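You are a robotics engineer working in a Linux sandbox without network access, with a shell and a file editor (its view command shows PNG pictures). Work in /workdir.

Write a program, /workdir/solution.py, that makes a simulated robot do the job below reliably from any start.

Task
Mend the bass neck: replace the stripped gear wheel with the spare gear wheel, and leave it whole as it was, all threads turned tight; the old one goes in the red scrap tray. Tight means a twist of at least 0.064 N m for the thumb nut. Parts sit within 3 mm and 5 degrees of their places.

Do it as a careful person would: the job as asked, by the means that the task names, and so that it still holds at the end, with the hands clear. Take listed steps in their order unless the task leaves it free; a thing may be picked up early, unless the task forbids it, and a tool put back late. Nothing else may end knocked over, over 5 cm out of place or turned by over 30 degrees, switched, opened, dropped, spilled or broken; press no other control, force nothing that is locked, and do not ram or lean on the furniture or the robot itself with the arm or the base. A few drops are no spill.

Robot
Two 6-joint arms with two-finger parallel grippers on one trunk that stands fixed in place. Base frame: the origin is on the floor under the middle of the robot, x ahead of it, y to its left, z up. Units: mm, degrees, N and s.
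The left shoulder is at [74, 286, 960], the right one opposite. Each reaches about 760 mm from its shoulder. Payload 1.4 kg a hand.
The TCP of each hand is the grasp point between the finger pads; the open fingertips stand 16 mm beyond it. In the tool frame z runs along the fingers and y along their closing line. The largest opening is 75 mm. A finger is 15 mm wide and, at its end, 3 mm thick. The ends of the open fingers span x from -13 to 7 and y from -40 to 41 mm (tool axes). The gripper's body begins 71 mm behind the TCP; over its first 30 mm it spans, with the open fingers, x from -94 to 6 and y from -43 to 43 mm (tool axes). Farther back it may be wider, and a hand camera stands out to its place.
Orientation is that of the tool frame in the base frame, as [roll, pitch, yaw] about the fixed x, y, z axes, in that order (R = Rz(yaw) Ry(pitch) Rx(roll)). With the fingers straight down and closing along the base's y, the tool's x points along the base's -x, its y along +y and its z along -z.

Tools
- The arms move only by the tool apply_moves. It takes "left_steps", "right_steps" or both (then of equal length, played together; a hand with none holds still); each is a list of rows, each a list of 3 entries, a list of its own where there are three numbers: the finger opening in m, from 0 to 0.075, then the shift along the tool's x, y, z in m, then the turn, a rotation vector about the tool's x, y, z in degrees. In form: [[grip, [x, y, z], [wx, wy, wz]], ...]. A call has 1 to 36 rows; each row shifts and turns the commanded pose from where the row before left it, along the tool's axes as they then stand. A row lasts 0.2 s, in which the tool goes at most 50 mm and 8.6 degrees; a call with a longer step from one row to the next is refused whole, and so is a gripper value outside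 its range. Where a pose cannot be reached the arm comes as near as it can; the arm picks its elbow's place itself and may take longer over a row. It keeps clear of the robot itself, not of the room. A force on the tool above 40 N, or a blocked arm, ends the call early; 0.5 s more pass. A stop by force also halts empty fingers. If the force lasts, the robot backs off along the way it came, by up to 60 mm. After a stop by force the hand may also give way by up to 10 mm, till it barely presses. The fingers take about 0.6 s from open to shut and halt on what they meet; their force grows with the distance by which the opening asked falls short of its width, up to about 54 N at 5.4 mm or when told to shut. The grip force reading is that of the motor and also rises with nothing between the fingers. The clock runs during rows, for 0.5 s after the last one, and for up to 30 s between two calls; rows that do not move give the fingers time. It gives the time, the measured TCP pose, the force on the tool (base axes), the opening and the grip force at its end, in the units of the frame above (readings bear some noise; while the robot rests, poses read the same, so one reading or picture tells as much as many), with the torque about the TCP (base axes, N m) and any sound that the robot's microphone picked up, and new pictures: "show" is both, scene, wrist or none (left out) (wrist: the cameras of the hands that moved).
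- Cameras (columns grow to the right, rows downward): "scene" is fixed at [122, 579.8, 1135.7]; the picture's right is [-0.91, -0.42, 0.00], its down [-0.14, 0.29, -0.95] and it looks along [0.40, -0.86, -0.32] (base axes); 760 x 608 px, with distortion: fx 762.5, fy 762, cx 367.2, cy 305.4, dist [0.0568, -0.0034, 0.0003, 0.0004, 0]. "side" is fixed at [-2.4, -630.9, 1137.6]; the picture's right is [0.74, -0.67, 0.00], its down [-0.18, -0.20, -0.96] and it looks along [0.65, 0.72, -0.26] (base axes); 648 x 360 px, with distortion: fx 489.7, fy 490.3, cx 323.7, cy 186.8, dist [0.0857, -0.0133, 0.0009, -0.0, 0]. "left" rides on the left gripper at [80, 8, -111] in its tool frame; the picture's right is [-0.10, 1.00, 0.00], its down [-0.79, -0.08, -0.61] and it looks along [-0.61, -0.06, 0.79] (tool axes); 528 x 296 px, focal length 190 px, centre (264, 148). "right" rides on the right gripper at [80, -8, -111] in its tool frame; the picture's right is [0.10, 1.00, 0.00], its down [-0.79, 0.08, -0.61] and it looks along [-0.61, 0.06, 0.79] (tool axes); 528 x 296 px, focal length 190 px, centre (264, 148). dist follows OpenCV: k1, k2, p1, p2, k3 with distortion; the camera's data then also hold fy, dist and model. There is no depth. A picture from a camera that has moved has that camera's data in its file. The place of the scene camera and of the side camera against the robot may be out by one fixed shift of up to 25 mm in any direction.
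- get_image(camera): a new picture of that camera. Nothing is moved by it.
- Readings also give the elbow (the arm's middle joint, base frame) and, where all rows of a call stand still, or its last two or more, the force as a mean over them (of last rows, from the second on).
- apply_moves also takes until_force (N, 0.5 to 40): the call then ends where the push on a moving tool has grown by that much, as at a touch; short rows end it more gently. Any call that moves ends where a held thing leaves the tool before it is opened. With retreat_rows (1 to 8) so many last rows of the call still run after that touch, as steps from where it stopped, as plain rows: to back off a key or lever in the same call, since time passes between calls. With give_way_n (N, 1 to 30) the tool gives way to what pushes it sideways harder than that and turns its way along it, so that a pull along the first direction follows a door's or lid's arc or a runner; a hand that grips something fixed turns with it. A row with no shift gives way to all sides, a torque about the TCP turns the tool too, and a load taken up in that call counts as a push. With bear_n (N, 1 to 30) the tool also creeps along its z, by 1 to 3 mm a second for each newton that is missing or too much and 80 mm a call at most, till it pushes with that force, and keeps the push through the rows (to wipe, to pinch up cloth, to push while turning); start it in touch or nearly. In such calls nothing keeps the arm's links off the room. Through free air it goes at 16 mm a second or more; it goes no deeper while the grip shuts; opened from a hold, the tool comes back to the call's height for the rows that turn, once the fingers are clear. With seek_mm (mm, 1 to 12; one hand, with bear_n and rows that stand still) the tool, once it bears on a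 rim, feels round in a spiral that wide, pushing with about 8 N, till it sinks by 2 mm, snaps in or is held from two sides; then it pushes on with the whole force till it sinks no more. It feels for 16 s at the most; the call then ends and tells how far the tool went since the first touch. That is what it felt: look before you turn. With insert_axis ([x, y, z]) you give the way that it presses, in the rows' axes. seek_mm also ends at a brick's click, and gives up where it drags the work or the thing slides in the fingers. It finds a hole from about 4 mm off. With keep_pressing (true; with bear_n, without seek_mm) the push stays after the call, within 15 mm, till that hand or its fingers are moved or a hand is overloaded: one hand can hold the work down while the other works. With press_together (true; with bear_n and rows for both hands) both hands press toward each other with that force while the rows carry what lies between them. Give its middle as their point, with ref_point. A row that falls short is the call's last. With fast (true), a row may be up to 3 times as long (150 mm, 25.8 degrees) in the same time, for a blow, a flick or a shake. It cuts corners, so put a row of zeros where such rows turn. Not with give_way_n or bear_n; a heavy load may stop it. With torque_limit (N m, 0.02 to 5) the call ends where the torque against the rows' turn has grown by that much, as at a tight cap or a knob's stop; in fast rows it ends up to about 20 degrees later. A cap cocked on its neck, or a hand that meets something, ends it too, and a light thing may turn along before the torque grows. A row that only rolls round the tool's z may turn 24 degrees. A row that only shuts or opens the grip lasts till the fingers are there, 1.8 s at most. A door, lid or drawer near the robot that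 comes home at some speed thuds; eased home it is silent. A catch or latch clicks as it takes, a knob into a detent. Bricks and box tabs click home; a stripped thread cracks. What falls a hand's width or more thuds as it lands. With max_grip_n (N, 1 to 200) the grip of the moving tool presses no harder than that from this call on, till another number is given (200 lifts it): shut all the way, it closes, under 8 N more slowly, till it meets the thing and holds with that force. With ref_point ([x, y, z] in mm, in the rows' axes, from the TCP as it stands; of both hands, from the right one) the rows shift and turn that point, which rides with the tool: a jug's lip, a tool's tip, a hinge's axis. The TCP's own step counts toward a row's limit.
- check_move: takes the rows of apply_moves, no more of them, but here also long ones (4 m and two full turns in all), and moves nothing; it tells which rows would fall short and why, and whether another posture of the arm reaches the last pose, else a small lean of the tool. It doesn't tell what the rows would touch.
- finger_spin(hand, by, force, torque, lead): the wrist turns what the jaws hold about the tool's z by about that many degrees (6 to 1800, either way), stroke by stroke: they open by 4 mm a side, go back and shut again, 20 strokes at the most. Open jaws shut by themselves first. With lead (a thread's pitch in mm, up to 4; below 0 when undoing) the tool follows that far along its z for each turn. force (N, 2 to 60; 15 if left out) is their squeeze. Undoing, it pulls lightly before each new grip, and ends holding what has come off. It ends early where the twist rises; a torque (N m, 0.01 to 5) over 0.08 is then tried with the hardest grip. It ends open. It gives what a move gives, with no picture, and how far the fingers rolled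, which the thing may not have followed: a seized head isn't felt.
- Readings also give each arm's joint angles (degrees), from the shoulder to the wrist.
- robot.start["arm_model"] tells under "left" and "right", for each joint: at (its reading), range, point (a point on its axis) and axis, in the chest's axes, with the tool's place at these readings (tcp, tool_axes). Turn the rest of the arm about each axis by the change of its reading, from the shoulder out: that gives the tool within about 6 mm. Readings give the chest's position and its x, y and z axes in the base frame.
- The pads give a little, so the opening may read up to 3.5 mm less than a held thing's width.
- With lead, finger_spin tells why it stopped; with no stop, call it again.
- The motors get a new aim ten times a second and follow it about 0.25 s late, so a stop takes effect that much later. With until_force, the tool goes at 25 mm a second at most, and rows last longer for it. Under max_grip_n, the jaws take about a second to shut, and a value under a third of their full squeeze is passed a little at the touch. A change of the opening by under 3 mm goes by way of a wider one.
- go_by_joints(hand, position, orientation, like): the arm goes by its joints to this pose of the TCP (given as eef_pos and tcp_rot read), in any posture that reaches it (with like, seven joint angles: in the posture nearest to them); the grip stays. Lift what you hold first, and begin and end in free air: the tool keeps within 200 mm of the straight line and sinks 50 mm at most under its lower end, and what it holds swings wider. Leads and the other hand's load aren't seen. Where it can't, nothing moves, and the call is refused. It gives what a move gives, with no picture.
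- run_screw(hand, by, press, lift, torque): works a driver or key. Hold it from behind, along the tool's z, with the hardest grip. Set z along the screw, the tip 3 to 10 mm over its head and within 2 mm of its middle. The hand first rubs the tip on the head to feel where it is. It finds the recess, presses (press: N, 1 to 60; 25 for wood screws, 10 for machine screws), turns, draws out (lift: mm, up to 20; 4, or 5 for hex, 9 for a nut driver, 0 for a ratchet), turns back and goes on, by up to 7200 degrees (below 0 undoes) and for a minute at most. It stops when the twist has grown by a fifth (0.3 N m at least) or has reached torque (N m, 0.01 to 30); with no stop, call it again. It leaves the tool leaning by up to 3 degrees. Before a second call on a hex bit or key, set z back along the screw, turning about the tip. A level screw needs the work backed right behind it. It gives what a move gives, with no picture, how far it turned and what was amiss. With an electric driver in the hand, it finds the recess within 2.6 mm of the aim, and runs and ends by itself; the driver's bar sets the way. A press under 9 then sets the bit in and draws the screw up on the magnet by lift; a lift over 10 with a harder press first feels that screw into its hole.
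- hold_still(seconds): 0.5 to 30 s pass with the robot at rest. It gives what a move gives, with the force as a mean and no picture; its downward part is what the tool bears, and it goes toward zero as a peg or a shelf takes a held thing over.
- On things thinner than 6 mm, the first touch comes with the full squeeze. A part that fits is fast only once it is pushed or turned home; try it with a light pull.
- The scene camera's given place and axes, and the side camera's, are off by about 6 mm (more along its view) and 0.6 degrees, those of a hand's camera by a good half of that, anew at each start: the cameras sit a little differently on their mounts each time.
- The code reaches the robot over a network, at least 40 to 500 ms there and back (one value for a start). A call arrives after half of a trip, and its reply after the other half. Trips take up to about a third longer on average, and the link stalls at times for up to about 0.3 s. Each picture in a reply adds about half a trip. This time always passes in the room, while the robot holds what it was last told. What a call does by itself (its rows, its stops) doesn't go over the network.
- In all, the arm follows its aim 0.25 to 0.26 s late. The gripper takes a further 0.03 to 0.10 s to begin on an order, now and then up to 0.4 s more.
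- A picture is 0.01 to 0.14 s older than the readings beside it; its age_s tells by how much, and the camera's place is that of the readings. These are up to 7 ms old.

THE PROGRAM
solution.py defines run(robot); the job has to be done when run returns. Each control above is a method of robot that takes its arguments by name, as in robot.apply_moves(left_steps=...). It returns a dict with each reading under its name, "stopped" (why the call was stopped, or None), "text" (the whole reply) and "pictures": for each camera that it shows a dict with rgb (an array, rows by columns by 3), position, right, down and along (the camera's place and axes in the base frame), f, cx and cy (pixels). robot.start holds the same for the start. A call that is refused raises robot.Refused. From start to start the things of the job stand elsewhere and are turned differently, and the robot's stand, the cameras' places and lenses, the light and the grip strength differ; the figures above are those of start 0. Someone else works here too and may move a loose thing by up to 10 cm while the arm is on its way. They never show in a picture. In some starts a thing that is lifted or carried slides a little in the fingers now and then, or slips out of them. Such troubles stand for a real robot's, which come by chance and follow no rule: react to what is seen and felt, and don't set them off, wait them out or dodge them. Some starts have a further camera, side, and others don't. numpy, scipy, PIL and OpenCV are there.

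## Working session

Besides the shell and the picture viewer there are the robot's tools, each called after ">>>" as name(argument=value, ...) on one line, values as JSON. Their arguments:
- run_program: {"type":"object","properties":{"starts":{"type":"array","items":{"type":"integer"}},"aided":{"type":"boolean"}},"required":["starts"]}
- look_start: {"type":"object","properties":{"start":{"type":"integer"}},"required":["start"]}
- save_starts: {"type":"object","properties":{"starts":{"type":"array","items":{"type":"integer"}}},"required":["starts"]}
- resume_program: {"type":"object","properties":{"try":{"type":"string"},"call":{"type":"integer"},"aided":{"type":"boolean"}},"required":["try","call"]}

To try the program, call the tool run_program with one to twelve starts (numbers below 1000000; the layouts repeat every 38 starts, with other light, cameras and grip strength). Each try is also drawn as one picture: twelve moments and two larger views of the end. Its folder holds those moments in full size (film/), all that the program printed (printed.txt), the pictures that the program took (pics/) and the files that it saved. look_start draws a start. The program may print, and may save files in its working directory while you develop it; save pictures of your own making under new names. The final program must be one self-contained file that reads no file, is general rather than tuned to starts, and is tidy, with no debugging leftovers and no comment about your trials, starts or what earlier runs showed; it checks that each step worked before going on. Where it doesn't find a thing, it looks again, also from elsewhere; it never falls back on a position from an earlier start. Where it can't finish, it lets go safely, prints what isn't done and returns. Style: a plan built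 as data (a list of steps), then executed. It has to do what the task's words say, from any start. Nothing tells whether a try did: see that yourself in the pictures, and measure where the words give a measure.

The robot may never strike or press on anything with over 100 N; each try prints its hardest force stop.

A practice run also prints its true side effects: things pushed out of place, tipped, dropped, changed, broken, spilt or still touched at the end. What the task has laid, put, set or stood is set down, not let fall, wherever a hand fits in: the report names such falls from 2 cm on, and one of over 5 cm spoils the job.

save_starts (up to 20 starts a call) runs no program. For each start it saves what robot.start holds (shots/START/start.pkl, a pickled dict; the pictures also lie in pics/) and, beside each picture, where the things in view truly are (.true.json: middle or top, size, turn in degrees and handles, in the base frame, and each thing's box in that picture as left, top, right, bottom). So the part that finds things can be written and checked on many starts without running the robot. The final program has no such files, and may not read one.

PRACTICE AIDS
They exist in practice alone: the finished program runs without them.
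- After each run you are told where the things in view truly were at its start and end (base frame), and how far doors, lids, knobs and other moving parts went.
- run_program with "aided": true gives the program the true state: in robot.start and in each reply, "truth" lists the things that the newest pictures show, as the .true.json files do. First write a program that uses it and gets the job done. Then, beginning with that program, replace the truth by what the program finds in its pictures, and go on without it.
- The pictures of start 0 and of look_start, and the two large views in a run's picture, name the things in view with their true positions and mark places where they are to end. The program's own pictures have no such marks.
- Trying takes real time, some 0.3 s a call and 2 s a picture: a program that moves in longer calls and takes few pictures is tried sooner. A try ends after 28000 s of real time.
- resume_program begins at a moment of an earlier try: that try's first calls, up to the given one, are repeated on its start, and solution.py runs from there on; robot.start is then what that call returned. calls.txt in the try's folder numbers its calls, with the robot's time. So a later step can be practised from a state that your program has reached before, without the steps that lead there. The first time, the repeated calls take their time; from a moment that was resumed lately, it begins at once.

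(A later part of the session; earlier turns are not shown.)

```bash
cd /workdir && ls && cp -r src old/src_v3 && wc -l src/*.py && cat build.sh && cat src/a_base.py
```

```text
__pycache__
build.sh
dev.py
devrun.py
exp1.py
exp2.py
exp3.py
exp4.py
exp5.py
exp6.py
exp7.py
exp8.py
exp9.py
fing.pkl
fing.py
fing2.py
fit4.pkl
good_v1.py
jj.py
kin.py
lib0.py
m.png
mont.py
old
pics
runs
shots
solution.py
src
start0
stub.py
survey.py
t1.py
t10.py
t11.py
t12.py
t13.py
t14.py
t15.py
t16.py
t17.py
t18.py
t19.py
t2.py
t20.py
t21.py
t22.py
t23.py
t24.py
t25.py
t26.py
t3.py
t4.py
t5.py
t6.py
t7.py
t8.py
t9.py
tmp
tr.sh
vis0.py
  323 src/a_base.py
  232 src/b_arm.py
  149 src/c_head.py
  171 src/d_mat.py
  642 src/e_job.py
 1517 total
#!/bin/bash
cat src/a_base.py src/b_arm.py src/c_head.py src/d_mat.py src/e_job.py > solution.py
python3 -m pyflakes solution.py 2>/dev/null; python3 -c "import solution"; wc -l solution.py
"""Replace the stripped gear wheel of a bass tuner, guided by the hand cameras.

Lengths are in mm and angles in radians, unless a name says otherwise.
"""
import itertools
from collections import namedtuple
from contextlib import suppress

import cv2
import numpy as np
from scipy import ndimage
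from scipy.optimize import least_squares, minimize
from scipy.spatial.transform import Rotation

UP = np.array([0.0, 0.0, 1.0])
DEG = np.pi / 180

# The parts of a tuner. seat: the height of a part's underside below the top of the stack;
# tint: how much warmer, greener and lighter than the blue mat it looks.
Part = namedtuple("Part", "name radius height seat tint")
NUT = Part("thumb nut", 9.0, 8.0, 8.0, (0.28, -0.05, -1.2))
WASHER = Part("washer", 8.0, 5.0, 13.0, (0.33, 0.02, 0.8))
OLD = Part("stripped gear wheel", 12.5, 8.0, 21.0, (1.1, 0.05, -0.65))
SPARE = Part("spare gear wheel", 12.5, 8.0, 21.0, (1.45, 0.3, 0.2))
TUNER_GRID = (76.0, 54.0)       # along and across the neck
STACK_OVER_TABLE = 82.0

# The right gripper in its tool frame (the left one is its mirror image).
TIP = 16.0
FINGER = np.array([(-44.0, 2.05, -26.55), (-17.85, 0.2, 1.75), (-4.8, 0.1, 15.7), (5.15, 0.2, 15.95),
                   (5.85, 2.6, 16.35), (5.95, 7.5, -11.1), (6.3, 24.05, -51.4)])
FINGER_HULL = np.array([(6, 3, 16), (-5, 3, 16), (6, 8, -11), (-20, 3, 0), (6, 16, -31), (-44, 8, -26),
                        (6, 25, -50), (-45, 25, -50), (-68, 8, -38), (-92, 8, -44)], float)
BODY_HULL = np.array([(6, 48, -71), (6, -48, -71), (-94, 48, -71), (-94, -48, -71), (45, -8, -116),
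                      (85, 3, -106), (85, -19, -106), (101, 3, -122), (101, -19, -122)], float)
CAMERA_PLACE = np.array([80.3, -8.0, -110.6])
CAMERA_AXES = Rotation.from_matrix([[0.0973, -0.7868, -0.6095], [0.9953, 0.0768, 0.0598],
                                    [-0.0003, -0.6124, 0.7906]]).as_matrix()


class Trouble(Exception):
    """A step that did not work out."""


class Lost(Trouble):
    """A part that can't be found."""


class OutOfReach(Trouble):
    """A pose that an arm can't take."""


class Stopped(Trouble):
    """A move that ended early."""


# ---------------------------------------------------------------- geometry

def turn(vector):
    return cv2.Rodrigues(np.asarray(vector, float))[0]


def turn_vector(matrix):
    return Rotation.from_matrix(matrix).as_rotvec()


def pointing(heading, lean=0.0):
    """Tool axes for fingers that point down, leaning by lean towards where the camera faces."""
    return turn([0, 0, heading]) @ np.diag([-1.0, 1.0, -1.0]) @ turn([0, -lean, 0])


def heading_of(axes):
    return np.arctan2(-axes[0, 1], axes[1, 1])


def length(vector):
    return float(np.linalg.norm(vector))


def unit(vectors):
    return vectors / np.maximum(np.linalg.norm(vectors, axis=-1, keepdims=True), 1e-9)


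def at_height(point, z):
    return np.array([point[0], point[1], z], float)


def circle(count):
    angle = (np.arange(count) + 0.5) * 2 * np.pi / count
    return np.stack([np.cos(angle), np.sin(angle), 0 * angle], -1)


class Chain:
    """An arm's kinematics."""
    JOINTS = [0, 1, 3, 4, 5, 6]

    def __init__(self, start, side):
        model = start["arm_model"][side]
        chest = np.array(start["chest position"], float)
        axes = np.array(start["chest axes"], float).T
        self.home = np.radians(np.array(model["at"])[self.JOINTS])
        self.low, self.high = np.radians(np.array(model["range"])[self.JOINTS]).T
        self.points = np.array(model["point"])[self.JOINTS] @ axes.T + chest
        self.axes = unit(np.array(model["axis"])[self.JOINTS] @ axes.T)
        self.tcp = axes @ model["tcp"] + chest
        self.tool = Rotation.from_matrix(axes @ np.array(model["tool_axes"]).T).as_matrix()

    def links(self, joints):
        rot, shift, axes, points = np.eye(3), np.zeros(3), [], []
        for axis, point, angle in zip(self.axes, self.points, joints - self.home):
            axes.append(rot @ axis)
            points.append(rot @ point + shift)
            rot = rot @ turn(axis * angle)
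            shift = points[-1] - rot @ point
        return rot @ self.tcp + shift, rot @ self.tool, np.array(axes), np.array(points)

    def pose(self, joints):
        return self.links(joints)[:2]

    def solve(self, place, rot, joints):
        """Joint angles for a pose, near the given ones; None if out of reach. Limits aren't looked at."""
        for _ in range(40):
            tcp, tool, axes, points = self.links(joints)
            miss = np.r_[place - tcp, 200 * turn_vector(rot @ tool.T)]
            if length(miss) < 0.01:
                return joints
            slope = np.vstack([np.cross(axes, tcp - points).T, 200 * axes.T])
            step = np.linalg.solve(slope.T @ slope + 20 * np.eye(6), slope.T @ miss)
            joints = joints + step * min(1.0, 0.4 / np.abs(step).max())
        return None

    def room(self, joints):
        """The least angle that is left to a joint's end or to a straight elbow."""
        return min((joints - self.low).min(), (self.high - joints).min(), joints[2] - 14 * DEG)


# ---------------------------------------------------------------- pictures

def sample(image, pixels):
    flat = pixels.reshape(-1, 2)
    values = ndimage.map_coordinates(image, [flat[:, 1], flat[:, 0]], order=1, mode="nearest")
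    return values.reshape(pixels.shape[:-1])


def find_edges(image, pixels, normals, reach):
    """Along each normal, the offset and the strength of the best rising edge within reach."""
    along = np.arange(-reach - 1, reach + 1.01, 0.25)
    profile = sample(image, pixels[:, None] + along[None, :, None] * normals[:, None])
    rise = ndimage.gaussian_filter1d(profile[:, 4:] - profile[:, :-4], 1.5, axis=1)
    along = along[2:-2]
    peak = np.zeros(rise.shape, bool)
    peak[:, 1:-1] = (rise[:, 1:-1] >= rise[:, 2:]) & (rise[:, 1:-1] > rise[:, :-2])
    score = peak * np.sqrt(np.maximum(rise, 0)) * np.exp(-0.5 * (along / (0.9 * reach)) ** 2)
    best, row = np.clip(score.argmax(1), 1, len(along) - 2), np.arange(len(pixels))
    before, top, after = rise[row, best - 1], rise[row, best], rise[row, best + 1]
    fine = np.clip(0.5 * (before - after) / np.minimum(before - 2 * top + after, -1e-6), -1, 1)
    return along[best] + 0.25 * fine, top * peak[row, best]


def fit_edges(measure, prior, reaches, start=None, noise=0.4, tolerance=0.55):
    """Fit parameters of prior covariance prior to edges.

    measure(x, reach) gives each edge's offset in pixels, its weight and the offset's slope by x.
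    Returns the parameters, their covariance and which edges agree with them.
    """
    stiffness = np.linalg.inv(prior)
    x = np.zeros(len(prior)) if start is None else np.array(start, float)
    for reach in reaches:
        offset, trust, slope = measure(x, reach)
        step = np.zeros(len(x))
        for _ in range(6):
            miss = offset - slope @ step
            weight = trust / (1 + (miss / (0.25 * reach)) ** 2) ** 2 / noise ** 2
            normal = slope.T @ (slope * weight[:, None]) + stiffness
            step = np.linalg.solve(normal, slope.T @ (weight * offset) - stiffness @ x)
        x = x + step
    return x, np.linalg.inv(normal), (trust > 0.2) & (np.abs(miss) < tolerance)


class View:
    """A picture and the pose of the camera that took it."""

    def __init__(self, picture, place=None, axes=None):
        self.picture = picture
        self.rgb = picture["rgb"].astype(np.float32)
        self.grey = self.rgb.mean(2)
        self.free = np.ones(self.grey.shape, np.float32)
        self.tint = None
        self.focal = np.array([picture["f"], picture.get("fy", picture["f"])])
        self.centre = np.array([picture["cx"], picture["cy"]]) - 0.5
        self.bend = picture["dist"][:2] if "dist" in picture else (0.0, 0.0)
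        self.place = np.array(picture["position"], float) if place is None else place
        self.axes = np.array([picture[k] for k in ("right", "down", "along")]).T if axes is None else axes

    def posed(self, place, axes):
        view = object.__new__(View)
        view.__dict__.update(self.__dict__, place=place, axes=axes)
        return view

    def moved(self, x):
        return self.posed(self.place + x[:3], turn(x[3:6]) @ self.axes)

    def stretch(self, flat):
        square = np.minimum((flat ** 2).sum(-1, keepdims=True), 2.0)
        return 1 + self.bend[0] * square + self.bend[1] * square ** 2

    def project(self, points):
        local = (np.asarray(points) - self.place) @ self.axes
        flat = local[..., :2] / np.maximum(local[..., 2:], 1e-3)
        return self.centre + self.focal * flat * self.stretch(flat)

    def on_plane(self, pixels, z):
        bent = flat = (np.asarray(pixels, float) - self.centre) / self.focal
        for _ in range(4):
            flat = bent / self.stretch(flat)
        rays = np.concatenate([flat, np.ones(flat.shape[:-1] + (1,))], -1) @ self.axes.T
        return self.place + rays * (z - self.place[2]) / np.minimum(rays[..., 2:], -1e-3)

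    def sees(self, pixels):
        """1 where a pixel is in the picture and clear of the gripper."""
        size = np.array(self.grey.shape[::-1])
        inside = ((pixels > 2) & (pixels < size - 3)).all(-1)
        return inside * (sample(self.free, pixels) > 0.99)

    def from_above(self, image, middle, half, step=1.0):
        """The image as a map of the level plane through middle: values, validity and the points."""
        line = np.arange(-half, half + 1e-6, step)
        points = np.stack(np.broadcast_arrays(line[None] + middle[0], line[:, None] + middle[1], middle[2]), -1)
        pixels = np.clip(self.project(points), -1e4, 1e4).astype(np.float32)
        return cv2.remap(image, pixels, None, cv2.INTER_LINEAR), self.sees(pixels) > 0, points

    def normals(self, points, tangents, outward):
        """Pixels of outline points, and the outline's normals there."""
        pixels = self.project(points)
        along = self.project(points + 0.01 * tangents) - pixels
        normals = unit(np.stack([along[:, 1], -along[:, 0]], -1))
        side = ((self.project(points + 0.01 * outward) - pixels) * normals).sum(1)
        return pixels, normals * np.where(side < 0, -1, 1)[:, None]

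    def outline(self, top, radius, height, count=48, axes=np.eye(3)):
        """The outline of an upright cylinder: its points, their pixels and the normals."""
        outward = circle(count) @ axes.T
        points = top + radius * outward
        points -= np.outer(((self.place - points) * outward).sum(1) > 0, height * axes[:, 2])
        return (points,) + self.normals(points, np.cross(axes[:, 2], outward), outward)

    def shift_slope(self, points, normals):
        """How far edges move along their normals as the points shift."""
        pixels = self.project(points)
        return np.stack([((self.project(points + 0.01 * e) - pixels) * normals).sum(1) * 100
                         for e in np.eye(3)], -1)

    def pose_slope(self, points, normals):
        """How far edges move along their normals as the camera shifts and turns."""
        slope = self.shift_slope(points, normals)
        return -np.hstack([slope, np.cross(points - self.place, slope)])

    def hide(self, points, margin=3):
        corners = np.clip(self.project(points), -3000, 3000)
        hull = cv2.convexHull(np.round(corners * 16).astype(np.int32))
        cv2.fillConvexPoly(self.free, hull, 0.0, cv2.LINE_8, 4)
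        cv2.polylines(self.free, [hull], True, 0.0, margin, cv2.LINE_8, 4)


class Mount:
    """Where a hand's camera sits in the tool frame, found from the fingers' outline in its pictures."""
    SAMPLES = (8, 5, 4, 2, 8, 12)

    def __init__(self, side):
        self.mirror = np.array([1.0, 1.0 if side == "right" else -1.0, 1.0])
        self.place = CAMERA_PLACE * self.mirror
        self.axes = self.mirror[:, None] * CAMERA_AXES * [self.mirror[1], 1, 1]
        self.shots = []
        self.nominal = (self.place, self.axes)

    def finger_outline(self, view, opening):
        points, tangents, flip = [], [], []
        for side in (1, -1):
            corners = (FINGER + [0, opening / 2, 0]) * [1, side, 1]
            for a, b, count in zip(corners, corners[1:], self.SAMPLES):
                for share in (np.arange(count) + 1) / (count + 1):
                    points.append(a + share * (b - a))
                    tangents.append(side * (b - a))
        points = np.array(points)
        pixels = view.project(points)
        along = view.project(points + 0.01 * np.array(tangents)) - pixels
        return points, pixels, unit(np.stack([along[:, 1], -along[:, 0]], -1))

    def learn(self, picture, opening):
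        """Take in one more picture of the wide open, empty fingers."""
        self.shots.append((View(picture, *self.nominal), opening))
        shifts = np.array(list(itertools.product(np.arange(-11.0, 11.1), repeat=3)))
        score = 0
        for view, width in self.shots[-3:]:
            points, _, normals = self.finger_outline(view, width)
            light = ndimage.gaussian_filter(np.log(view.grey + 10), 0.8)
            pixels = view.project(points[None] - shifts[:, None])
            rise = sample(light, pixels + 1.5 * normals) - sample(light, pixels - 1.5 * normals)
            score = score + np.clip(rise, -0.2, 0.4).mean(1)

        def measure(x, reach):
            found = []
            for shot, gap in self.shots:
                shot = shot.moved(x)
                spots, seen, outward = self.finger_outline(shot, gap)
                offset, strength = find_edges(shot.grey, seen, outward, reach)
                found.append((offset, np.clip((strength - 5) / 15, 0, 1), shot.pose_slope(spots, outward)))
            return [np.concatenate(column) for column in zip(*found)]

        prior = np.diag([3.0] * 3 + [0.3 * DEG] * 3) ** 2
        x, _, _ = fit_edges(measure, prior, (3, 2, 1.5, 1.5), np.r_[shifts[score.argmax()], 0, 0, 0], 0.25)
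        fitted = self.shots[0][0].moved(x)
        self.place, self.axes = fitted.place, fitted.axes

    def view(self, picture, opening):
        """The picture as a view in the tool frame, with the gripper masked."""
        view = View(picture, self.place, self.axes)
        base = np.array([(6.3, 25.5, -68.0), (6.0, 0.0, -68.0), (-90.0, 2.0, -68.0), (-90.0, 25.5, -68.0)])
        for side in (1, -1):
            for piece in (FINGER[1:6], np.vstack([FINGER[[0, 1, 5, 6]], base])):
                view.hide((piece + [0, opening / 2, 0]) * [1, side, 1])
        view.hide(np.array(list(itertools.product((7.0, -90.0), (-48.0, 48.0), (-61.0, -115.0)))))
        return view
```

```bash
cd /workdir && cat src/b_arm.py
```

```text
# ---------------------------------------------------------------- the arms

class Load:
    """A part in the fingers: the middle of its underside and its axes, in the tool frame."""

    def __init__(self, part, bottom, pose):
        place, rot = pose
        self.part, self.bottom, self.axes = part, rot.T @ (bottom - place), rot.T
        self.bottom[1] = 0.0

    def rims(self, margin=0.0):
        rim = circle(12) * (self.part.radius + margin)
        return self.bottom + np.vstack([rim - margin * UP, rim + (self.part.height + margin) * UP]) @ self.axes.T


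class Arm:
    """One arm: its motion, and its true pose as far as the readings and the pictures tell it.

    The true pose is that of the joint readings plus an error. The error (an offset and some play
    in each joint, and a shift of the whole) is estimated by a Kalman filter from sightings of the nuts.
    """
    PLAY = np.array([0.15, 0.15, 0.25, 0.25, 0.2, 0.2]) * DEG
    STICKING = np.array([0.2, 0.5, 0.45, -0.3, 0.12, 0.25]) * DEG

    def __init__(self, robot, side):
        self.robot, self.side = robot, side
        self.chain = Chain(robot.start, side)
        self.mount = Mount(side)
        self.error = np.zeros(15)
        self.doubt = np.diag(np.r_[np.array([3, 2, 3, 3, 3, 3]) * DEG, self.PLAY, [12.0] * 3]) ** 2
        self.joints = self.chain.home
        self.read(robot.start)
        self.aim = self.joints
        self.grip = 75.0
        self.load = None
        self.parked = self.sighted = False
        self.mount.learn(robot.start["pictures"][side], self.opening)
        self.mat = mat_colour(robot.start["pictures"][side])

    def read(self, reply):
        self.reply = reply
        self.opening = reply[self.side + "_opening"]
        self.twist = reply[self.side + "_torque"][2]
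        rough = np.radians(np.array(reply[self.side + "_joint angles"])[Chain.JOINTS])
        rot = Rotation.from_euler("xyz", reply[self.side + "_tcp_rot"], degrees=True).as_matrix()
        joints = self.chain.solve(np.array(reply[self.side + "_eef_pos"]), rot, rough)
        joints = rough if joints is None else joints
        moved, self.joints = np.abs(joints - self.joints), joints
        kept = np.exp(-0.2 - moved / (0.5 * DEG))
        fade = np.r_[np.ones(6), kept, np.ones(3)]
        self.error = self.error * fade
        drift = (0.04 * DEG) ** 2 * moved / DEG
        self.doubt = np.outer(fade, fade) * self.doubt + np.diag(np.r_[drift, self.PLAY ** 2 * (1 - kept ** 2), 0, 0, 0])

    @property
    def slack(self):
        return self.error[:6] + self.error[6:12]

    def pose(self, joints=None):
        """The true pose of the tool."""
        place, rot = self.chain.pose((self.joints if joints is None else joints) + self.slack)
        return place + self.error[12:], rot

    def tips(self):
        """The true place of the point between the fingertips."""
        place, rot = self.pose()
        return place + TIP * rot[:, 2]

    def bearing(self, point):
        """The heading from the arm's base to a point."""
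        out = point - self.chain.points[0]
        return np.arctan2(out[1], out[0])

    def holds(self, part):
        return -4.0 < self.opening - 2 * part.radius < 1.7 or (part is OLD and 20 < self.opening < 26)

    def hull(self, opening):
        """Points on the outside of the hand, in the tool frame."""
        fingers = np.vstack([(FINGER_HULL + [0, opening / 2, 0]) * [1, side, 1] for side in (1, -1)])
        return np.vstack([fingers, BODY_HULL * self.mount.mirror])

    def lowest(self):
        """The true height of the hand's lowest point."""
        place, rot = self.pose()
        return place[2] + (self.hull(self.opening) @ rot[2]).min()

    def joints_for(self, place, rot, near=None):
        """The joint readings at which the tool truly has this pose; None if there are none."""
        if near is None:
            near = np.array([self.bearing(place) * self.chain.axes[0, 2], 0.8, 1.2, 1.1, np.pi / 2, 0.0])
            twist = turn_vector(self.chain.pose(near)[1].T @ rot)[2]
            near[5] = twist * np.sign(self.chain.axes[5] @ self.chain.tool[:, 2])
        joints = self.chain.solve(place - self.error[12:], rot, near + self.slack)
        return None if joints is None else joints - self.slack

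    def room_at(self, place, rot):
        joints = self.joints_for(place, rot)
        return -np.pi if joints is None else self.chain.room(joints)

    # -- seeing

    def hand_view(self):
        """The hand camera's latest picture, as a view in the tool frame."""
        if self.side not in self.reply.get("pictures", {}):
            self.reply["pictures"] = self.robot.get_image(camera=self.side)["pictures"]
        view = self.mount.view(self.reply["pictures"][self.side], self.opening)
        view.tint = tints(view.rgb, self.mat)
        return view

    def view(self):
        """The hand camera's latest picture without the load, posed as the filter has it."""
        view, (place, rot) = self.hand_view(), self.pose()
        if self.load:
            view.hide(self.load.rims(1.5))
        return view.posed(place + rot @ view.place, rot @ view.axes)

    def camera_doubt(self, view):
        """The slope of the camera's pose by the filter's state, and the pose's covariance."""
        _, _, axes, points = self.chain.links(self.joints + self.slack)
        by_joint = np.vstack([np.cross(axes, view.place - self.error[12:] - points).T, axes.T])
        slope = np.hstack([by_joint, by_joint, np.eye(6, 3)])
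        return slope, slope @ self.doubt @ slope.T + np.diag([0.1] * 3 + [0.05 * DEG] * 3) ** 2

    def correct(self, view, change, left):
        """Take in that the camera's pose differs from the view's by change, with the covariance left."""
        slope, spread = self.camera_doubt(view)
        gain = self.doubt @ slope.T @ np.linalg.inv(spread)
        self.error = self.error + gain @ change
        self.doubt = self.doubt - gain @ (spread - left) @ gain.T
        self.sighted = True

    def mistrust(self):
        """Allow for a new shift and turn of the arm against the nuts."""
        self.doubt = self.doubt + np.diag([2 * DEG] + [0.0] * 11 + [15.0, 15.0, 1.0]) ** 2

    # -- moving

    def play(self, path, grips=None, **options):
        """Send the arm's aim through these joint readings, a row for each."""
        grips = [self.grip] * len(path) if grips is None else grips
        show = options.pop("show", "none")
        for first in range(0, len(path), 36):
            rows, (place, rot) = [], self.chain.pose(self.aim)
            for joints, grip in zip(path[first:first + 36], grips[first:first + 36]):
                next_place, next_rot = self.chain.pose(joints)
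                rows.append([float(grip) / 1000, (rot.T @ (next_place - place) / 1000).tolist(),
                             np.degrees(turn_vector(rot.T @ next_rot)).tolist()])
                place, rot, self.aim, self.grip = next_place, next_rot, joints, grip
            last = first + 36 >= len(path)
            try:
                reply = self.robot.apply_moves(**{self.side + "_steps": rows}, show=show if last else "none", **options)
            except self.robot.Refused as refusal:
                self.aim = self.joints
                raise Trouble(f"a move was refused: {refusal}")
            self.read(reply)
            if reply["stopped"] or "short by" in reply["text"] or "out of reach" in reply["text"]:
                self.aim = self.joints
                raise Stopped(f"the {self.side} arm stopped: {reply['stopped'] or 'out of reach'}")
        if self.load and not self.holds(self.load.part):
            raise Trouble(f"the {self.load.part.name} has left the fingers")

    def line(self, place, rot, step, arch=0.0):
        """Joint readings from the aim straight to a true pose, with the middle of the way raised by arch."""
        origin, tool = self.pose(self.aim)
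        goal, way = self.joints_for(place, rot), length(place - origin)
        if goal is None or self.chain.room(goal) < 0:
            raise OutOfReach(f"the {self.side} arm can't reach {np.round(place)}")
        count = int(np.ceil(max(1, way / step, np.abs(goal - self.aim).max() / (6 * DEG),
                                length(turn_vector(tool.T @ rot)) / (6 * DEG))))
        path = []
        for share in np.arange(1, count + 1) / count:
            blend = self.aim + share * (goal - self.aim)
            point, rise = origin + share * (place - origin), min(arch, 0.6 * way * min(share, 1 - share))
            choices = (self.joints_for(point + part * rise * UP, self.pose(blend)[1], blend) for part in (1, 0.5, 0))
            path.append(next((joints for joints in choices if joints is not None and self.chain.room(joints) > 0), blend))
        return self.in_small_steps(self.aim, path)

    def in_small_steps(self, joints, path):
        fine = []
        for goal in path:
            (a, rot_a), (b, rot_b) = self.chain.pose(joints), self.chain.pose(goal)
            count = int(max(length(b - a) / 40, length(turn_vector(rot_a.T @ rot_b)) / (7.5 * DEG))) + 1
            fine += [joints + (goal - joints) * (k + 1) / count for k in range(count)]
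            joints = goal
        return fine

    def shake(self, joints):
        """A dying wiggle about these readings, which frees the joints from their friction."""
        return [joints + self.STICKING * size * (-1) ** k for k, size in enumerate(np.linspace(2, 0.2, 12))] + [joints]

    def tremble(self, place, rot, radius=0.0, **options):
        """Creep to a true pose and spiral round it, trembling so that friction doesn't hold the joints back."""
        path = self.line(place, rot, 1.5)
        for k in range(1, int(9 * radius)):
            offset = turn([0, 0, 2.6 * np.sqrt(k)])[:, 0] * np.sqrt(k * radius / 9)
            path.append(self.joints_for(place + offset, rot, path[-1]))
        path += self.line(place, rot, 100.0)[-1:] * 4
        sizes = 1.5 * np.minimum(1, np.arange(len(path))[::-1] / 4) * (-1) ** np.arange(len(path))
        self.play(list(path + sizes[:, None] * self.STICKING), **options)

    def go(self, place, rot, grip=None, step=25.0, arch=0.0, shake=False, **options):
        """Go to a true pose in a straight line."""
        path = self.line(place, rot, step, arch)
        self.grip = self.grip if grip is None else grip
        self.play(path + (self.shake(path[-1]) if shake else path[-1:]), **options)

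    def settle(self, place, rot, **options):
        """Go to a true pose in free air, and learn by how much the arm sags there."""
        self.go(place, rot, shake=True, **options)
        self.aim = self.joints

    def swing(self, place, headings, rise=0.0, round_point=(0.0, 0.0), **options):
        """Roll the upright tool from the first heading to the second, with a point of it (x, y) kept at place."""
        path, joints = [], self.aim
        count = int(abs(headings[1] - headings[0]) / (7 * DEG)) + 1
        for share in np.arange(1, count + 1) / count:
            rot = pointing(np.interp(share, (0, 1), headings))
            joints = self.joints_for(place + share * rise * UP - rot @ at_height(round_point, 0), rot, joints)
            if joints is None:
                raise Trouble(f"the {self.side} hand can't turn over {np.round(place)}")
            path.append(joints)
        self.play(self.in_small_steps(self.aim, path) + path[-1:], **options)

    def close(self, force=200, **options):
        self.grip = 0.0
        self.play([self.aim] * 2, max_grip_n=force, **options)

    def open(self, opening):
        self.grip, self.load = opening, None
        self.play([self.aim] * 2)
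```

```bash
cd /workdir && cat src/c_head.py src/d_mat.py
```

```text
# ---------------------------------------------------------------- the headstock

def nut_like_spots(view, middle, half):
    """Dark rings round a bright stud in the level plane through middle: rows of x, y and contrast."""
    light, valid, points = view.from_above(np.log(view.rgb.max(2) + 8), middle, half)
    radius = np.hypot(*np.mgrid[-14:15, -14:15])

    def mean(image, low, high):
        ring = ((radius >= low) & (radius < high)).astype(np.float32)
        return cv2.filter2D(image.astype(np.float32), -1, ring / ring.sum())

    body = mean(light, 4.5, 7.5)
    score = np.minimum(ndimage.maximum_filter(mean(light, 0, 1.6), 3) - body, mean(light, 10.5, 13) - body)
    score *= mean(valid, 0, 7) > 0.8
    peaks = (score == ndimage.maximum_filter(score, 11)) & (score > 0.3)
    spots = np.c_[points[peaks][:, :2], score[peaks]]
    return spots[np.argsort(-spots[:, 2])[:14]]


def fit_nuts(view, tops, prior, start=None, reaches=(4, 3, 2, 1.5, 1.5)):
    """The change of the camera's pose that lays the nuts' outlines on the picture."""
    def measure(x, reach):
        moved = view.moved(x)
        points, pixels, normals = map(np.concatenate, zip(*[moved.outline(t, NUT.radius, NUT.height) for t in tops]))
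        pixels = pixels + x[6] * normals
        offset, strength = find_edges(view.grey, pixels, normals, reach)
        trust = np.clip((strength - 6) / 20, 0, 1) * view.sees(pixels)
        return offset, trust, np.c_[moved.pose_slope(points, normals), np.ones(len(points))]

    spread = np.diag([0.0] * 6 + [0.15 ** 2])
    spread[:6, :6] = prior
    x, left, good = fit_edges(measure, spread, reaches, None if start is None else np.r_[start, 0])
    return x[:6], left[:6, :6], good.reshape(len(tops), -1).mean(1)


class Head:
    """The four tuners. All places are reckoned from where their nuts were first seen."""

    def __init__(self, middle, heading):
        self.heading = heading
        self.move(middle, heading)
        self.table = self.middle[2] - STACK_OVER_TABLE
        self.marks = list(range(4))         # the tuners whose nuts serve as landmarks
        self.stripped = self.others = None

    def move(self, middle, heading):
        """Put the headstock at a new place, turned by less than a quarter turn."""
        self.middle = np.array(middle, float)
        self.heading += (heading - self.heading + 90 * DEG) % np.pi - 90 * DEG
        corners = [(a * TUNER_GRID[0] / 2, b * TUNER_GRID[1] / 2, 0) for a in (-1, 1) for b in (-1, 1)]
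        self.tops = self.middle + corners @ turn([0, 0, self.heading]).T

    @property
    def work(self):
        """The top of the stripped tuner's stack."""
        return self.tops[self.stripped]

    @classmethod
    def find(cls, view, prior):
        """The headstock in a view from high above, or None."""
        best, found = 2.0, None
        for z in view.place[2] - np.array([180.0, 225.0, 280.0]):
            spots = nut_like_spots(view, view.on_plane(view.centre, z), 220)[:, :2]
            for a, b in itertools.permutations(spots, 2):
                scale = length(b - a) / TUNER_GRID[0]
                across = np.array([a[1] - b[1], b[0] - a[0]]) * TUNER_GRID[1] / TUNER_GRID[0]
                corners = np.array([a, b, a + across, b + across])
                gaps = np.linalg.norm(spots[None] - corners[:, None], axis=2)
                if abs(scale - 1) < 0.15 and (gaps.min(1) < 10).sum() >= 3:
                    head = cls(view.place + (at_height(corners.mean(0), z) - view.place) / scale,
                               np.arctan2(b[1] - a[1], b[0] - a[0]))
                    shares = fit_nuts(view, head.tops, prior, reaches=(6, 4, 3, 2, 1.5))[2]
                    if shares.sum() > best:
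                        best, found = shares.sum(), head
        return found

    def rings(self):
        return np.vstack([self.tops[k] + 13 * circle(8) for k in self.marks])

    @staticmethod
    def face(view, middle, radius):
        """Pixels of a ring's half on the camera's side, or None where they are hidden."""
        outward = circle(40)
        pixels = view.project(middle + radius * outward[outward @ unit(at_height(view.place - middle, 0)) > 0.2])
        return pixels if len(pixels) and view.sees(pixels).all() else None

    def pick_stripped(self, views):
        """The stripped gear wheel is dull brown where the others are yellow."""
        yellows = []
        for top in self.tops:
            faces = [(view, self.face(view, top - (WASHER.seat + 0.5) * UP, 11.3)) for view in views]
            seen = [np.median(sample(view.rgb[..., 1] - view.rgb[..., 2], pixels))
                    for view, pixels in faces if pixels is not None]
            yellows.append(np.median(seen) if seen else np.inf)
        worst, *others = np.argsort(yellows)
        if not yellows[worst] < 0.6 * yellows[others[0]] < np.inf:
            raise Trouble("no gear wheel looks stripped")
        self.stripped, self.others = worst, others

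    def shows(self, view, part):
        """Whether this part is the top one on the stud, by the colour where its face should be."""
        pixels = self.face(view, self.work - (part.seat - part.height) * UP, part.radius - 2.3)
        if pixels is None:
            return False
        warm, green = (np.median(sample(view.tint[..., k], pixels)) for k in range(2))
        return (warm > 1.0 and green > 0.12) == (part is SPARE)

    def stands_higher(self, view):
        """By how much the mended tuner's nut stands higher than the others."""
        def measure(x, reach):
            points, pixels, normals = view.outline(self.work + x * UP, NUT.radius, NUT.height)
            offset, strength = find_edges(view.grey, pixels, normals, reach)
            return offset, np.clip((strength - 3) / 12, 0, 1) * view.sees(pixels), view.shift_slope(points, normals)[:, 2:]

        fits = [fit_edges(measure, np.array([[25.0]]), (3, 2, 1.5), [start]) for start in (-5.0, 0.0, 5.0)]
        return max(fits, key=lambda fit: fit[2].sum())[0][0]

    def guesses(self, view, prior):
        """Changes of the camera's pose that lay the nuts on nut-like spots, the likeliest first."""
        tops, spots = self.tops[self.marks], nut_like_spots(view, self.middle, 110)
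        whiten, tried = np.linalg.inv(np.linalg.cholesky(prior)), {}
        for top, spot in itertools.product(tops, spots):
            gaps = np.linalg.norm(spots[None, :, :2] - (tops - top)[:, None, :2] - spot[:2], axis=2)
            pairs = tuple((k, j) for k, j in enumerate(gaps.argmin(1)) if gaps[k, j] < 14)
            if len(pairs) < 2 or pairs in tried or length(spot[:2] - top[:2]) > 60:
                continue
            mine, seen = map(list, zip(*pairs))
            pixels = view.project(np.c_[spots[seen, :2], tops[mine, 2]])
            fit = least_squares(lambda x: np.r_[(view.moved(x).project(tops[mine]) - pixels).ravel(), whiten @ x],
                                np.zeros(6), x_scale=[1] * 3 + [0.01] * 3)
            tried[pairs] = (fit.cost - 6 * len(pairs), fit.x)
        return [x for _, x in sorted(tried.values(), key=lambda entry: entry[0])[:3]]

    def sight(self, arm):
        """Correct the arm's pose by the nuts in its picture. Gives the number of nuts that were seen."""
        view = arm.view()
        prior, tops = arm.camera_doubt(view)[1], self.tops[self.marks]
        shown = np.array([view.sees(view.outline(top, NUT.radius, NUT.height)[1]).mean() for top in tops])
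        fits = [fit_nuts(view, tops, prior)]
        if fits[0][2].sum() < 0.7 * shown.sum():
            fits += [fit_nuts(view, tops, prior, start) for start in self.guesses(view, prior)]
        change, left, shares = max(fits, key=lambda fit: fit[2].sum())
        count = int((shares > 0.5).sum())
        if count < 1 or shares.sum() < 0.55 * shown.sum():
            return 0
        arm.correct(view, change, left)
        return count


# ---------------------------------------------------------------- the mat and what lies on it

def log_colours(rgb):
    return np.log(cv2.GaussianBlur(rgb.astype(np.float32), (0, 0), 0.8) + 4)


def mat_colour(picture):
    """The logarithm of the blue mat's colour, as this camera renders it."""
    colours = log_colours(picture["rgb"]).reshape(-1, 3)
    blue = np.where(colours.mean(1) > np.log(30), colours[:, 2] - colours[:, 0], -9)
    level = np.percentile(blue, 93)
    for _ in range(4):
        near = np.abs(blue - level) < 0.12
        level = np.median(blue[near])
    return np.median(colours[near], 0)


def tints(rgb, mat):
    """For each pixel, how much warmer, greener and lighter than the mat it is."""
    return (log_colours(rgb) - mat) @ np.array([[1, -0.5, 1 / 3], [0, 1, 1 / 3], [-1, -0.5, 1 / 3]], np.float32)


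def mat_mask(view):
    warm, green, light = np.moveaxis(view.tint, -1, 0)
    return ((np.abs(warm + 0.02) < 0.22) & (np.abs(green) < 0.08) & (light > -1.5) & (light < 0.55)) * view.free


def red_mask(view):
    warm, green, _ = np.moveaxis(view.tint, -1, 0)
    return ((warm > 0.8) & (green < -0.17 * warm)) * view.free


def likeness(view, part):
    """An image that is about 0 on the mat and 1 on the part."""
    weights = np.array(part.tint) / np.array([0.1, 0.06, 0.25]) ** 2
    return view.tint @ (weights / (weights @ part.tint)).astype(np.float32)


def fit_part(view, part, top, spread, axes=np.eye(3)):
    """Lay a part's outline on its edges against the mat: its top's middle, and the share that was found."""
    image = -likeness(view, part)

    def measure(x, reach):
        points, pixels, normals = view.outline(top + x[:3], part.radius + x[3], part.height, axes=axes)
        offset, strength = find_edges(image, pixels, normals, reach)
        slope = view.shift_slope(points, normals)
        outward = circle(len(points)) @ axes.T
        trust = np.clip((strength - 0.05) / 0.1, 0, 1) * view.sees(pixels + normals)
        return offset, trust, np.c_[slope, (slope * outward).sum(1)]

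    x, _, good = fit_edges(measure, np.diag(np.r_[spread, 0.5]) ** 2, (6, 4, 3.5, 3), noise=0.7, tolerance=1.3)
    _, pixels, normals = view.outline(top + x[:3], part.radius, part.height, axes=axes)
    return top + x[:3], min(1.0, good.mean() / max(view.sees(pixels + normals).mean(), 0.5))


def find_part(view, part, middle, half):
    """Where such a part lies on the mat within half of middle, or None."""
    step, mask, plane = (1.0 if half < 150 else 2.0), mat_mask(view), middle + part.height * UP
    mat, valid, points = view.from_above(mask, plane, half, step)
    body = view.from_above(np.clip(2 * likeness(view, part), 0, 1) * (1 - mask), plane, half, step)[0] * valid
    size = int((part.radius + 14) / step)
    radius = step * np.hypot(*np.mgrid[-size:size + 1, -size:size + 1])

    def mean(image, low, high):
        ring = ((radius >= low) & (radius < high)).astype(np.float32)
        return cv2.filter2D(image.astype(np.float32), -1, ring / ring.sum(), borderType=cv2.BORDER_CONSTANT)

    outer = (part.radius + 2, part.radius + 12)
    score = mean(body, 4.0, part.radius) * mean(mat, *outer) / np.maximum(mean(valid, *outer), 0.5)
    score = cv2.GaussianBlur(score, (0, 0), 1.0)
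    peaks = (score == ndimage.maximum_filter(score, int(16 / step))) & (score > 0.2)
    best, found = 0.5, None
    for top in points[peaks][np.argsort(-score[peaks])[:10]]:
        top, share = fit_part(view, part, top, (5.0, 5.0, 0.01))
        face = view.project(top + (part.radius + 3) / 2 * circle(24))
        ring = view.project(top - part.height / 2 * UP + (part.radius + 9) * circle(32))
        around = sample(mask, ring) > 0.5
        if around.sum() < 10 or view.sees(face).mean() < 0.6 or unit(view.place - top)[2] < 0.5:
            continue
        tint = np.array([np.median(sample(view.tint[..., k], face)) for k in range(3)])
        tint[2] -= np.median(sample(view.tint[..., 2], ring[around]))
        oddness = {kind: length((tint - kind.tint) / [0.35, 0.12, 0.45]) for kind in (NUT, WASHER, OLD, SPARE)}
        expected = np.exp(-(length(top - plane) / 15) ** 2)
        quality = share * min(1.0, around.sum() / view.sees(ring).sum()) - 0.11 * oddness[part] ** 2 + 0.25 * expected
        if quality > best and min(oddness, key=oddness.get) is part:
            best, found = quality, top - part.height * UP
    return found


class Tray:
    """The red scrap tray."""
    HALF, WALL, HEIGHT, FLOOR = np.array([55.0, 40.0]), 5.0, 28.0, 4.0

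    def __init__(self, middle, heading):
        self.middle, self.heading, self.axes = middle, heading, turn([0, 0, heading])
        box = itertools.product(*zip(-self.HALF, self.HALF), (0.0, self.HEIGHT))
        self.corners = middle + np.array(list(box)) @ self.axes.T
        self.floor = middle + self.FLOOR * UP

    def match(self, view, red):
        """How well the tray's outline and the red pixels cover each other."""
        hull = cv2.convexHull(np.round(np.clip(view.project(self.corners), -3000, 3000) * 16).astype(np.int32))
        shape = cv2.fillConvexPoly(np.zeros(red.shape, np.float32), hull, 1.0, cv2.LINE_8, 4) * view.free
        common = (shape * red).sum()
        return common / max(shape.sum() + red.sum() - common, 0.7 * cv2.contourArea(hull) / 256, 1.0)

    @classmethod
    def find(cls, view, middle):
        """The tray in a view of the mat around middle, or None."""
        red = cv2.morphologyEx(red_mask(view), cv2.MORPH_CLOSE, np.ones((5, 5))) * view.free
        plan, valid, points = view.from_above(red, middle + cls.HEIGHT / 2 * UP, 400, 4.0)
        density = cv2.blur(plan * valid, (17, 17))
        if density.max() < 0.6:
            return None
        guess = at_height(points[density > 0.95 * density.max()].mean(0), middle[2])
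        rows, columns = np.nonzero(red)
        far = np.linalg.norm(view.on_plane(np.c_[columns, rows], guess[2] + cls.HEIGHT / 2) - guess, axis=1) > 120
        red[rows[far], columns[far]] = 0

        def posed(x):
            return cls(guess + [x[0], x[1], 0], x[2] / 50)

        fits = [minimize(lambda x: -posed(x).match(view, red), np.zeros(3), method="Nelder-Mead", options={
            "initial_simplex": np.array([0, 0, 50 * heading]) + 10 * np.eye(4, 3), "xatol": 0.3, "fatol": 0.002})
            for heading in np.arange(4) * np.pi / 4]
        best = min(fits, key=lambda fit: fit.fun)
        return posed(best.x) if -best.fun > 0.75 else None

    def still_there(self, view):
        """Whether what the view shows of the tray's place is red."""
        red, valid, points = view.from_above(red_mask(view), self.middle + self.HEIGHT * UP, 70, 2.0)
        inside = valid & (np.abs((points - self.middle) @ self.axes)[..., :2] < self.HALF - 5).all(-1)
        return inside.sum() < 50 or red[inside].mean() > 0.8

    def beyond(self, points):
        """How far points lie outside the tray, seen from above."""
        return (np.abs(((points - self.middle) @ self.axes)[..., :2]) - self.HALF).max(-1)

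    def covers(self, points):
        return self.beyond(points) < np.where(points[..., 2] > self.middle[2] + self.HEIGHT + 3, 15, 3)

    def clears(self, points):
        """Which of the points in or over the tray don't touch its walls."""
        return (self.beyond(points) < -self.WALL) | (points[..., 2] > self.middle[2] + self.HEIGHT + 3)

    def holds(self, view, part):
        """Whether something of the part's size hides the red of the floor."""
        floor, valid, points = view.from_above(red_mask(view), self.middle + (self.FLOOR + part.height) * UP, 70)
        inside = (np.abs((points - self.middle) @ self.axes)[..., :2] < self.HALF - self.WALL - 3).all(-1)
        hidden = cv2.morphologyEx((valid & inside & (floor < 0.5)).astype(np.uint8), cv2.MORPH_OPEN, np.ones((4, 4)))
        return hidden.sum() > part.radius ** 2


class Space:
    """What is known to be free: any point that a camera has seen the mat through."""

    def __init__(self):
        self.views = []

    def add(self, view):
        mask = cv2.erode(mat_mask(view), np.ones((3, 3)), borderType=cv2.BORDER_CONSTANT, borderValue=0)
        self.views = self.views[:16] + self.views[16:][-8:] + [(view, mask)]

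    def free(self, points):
        flat = points.reshape(-1, 3)
        free = np.zeros(len(flat), bool)
        for view, mask in self.views:
            free[~free] = sample(mask, view.project(flat[~free])) > 0.9
        return free.reshape(points.shape[:-1])
```

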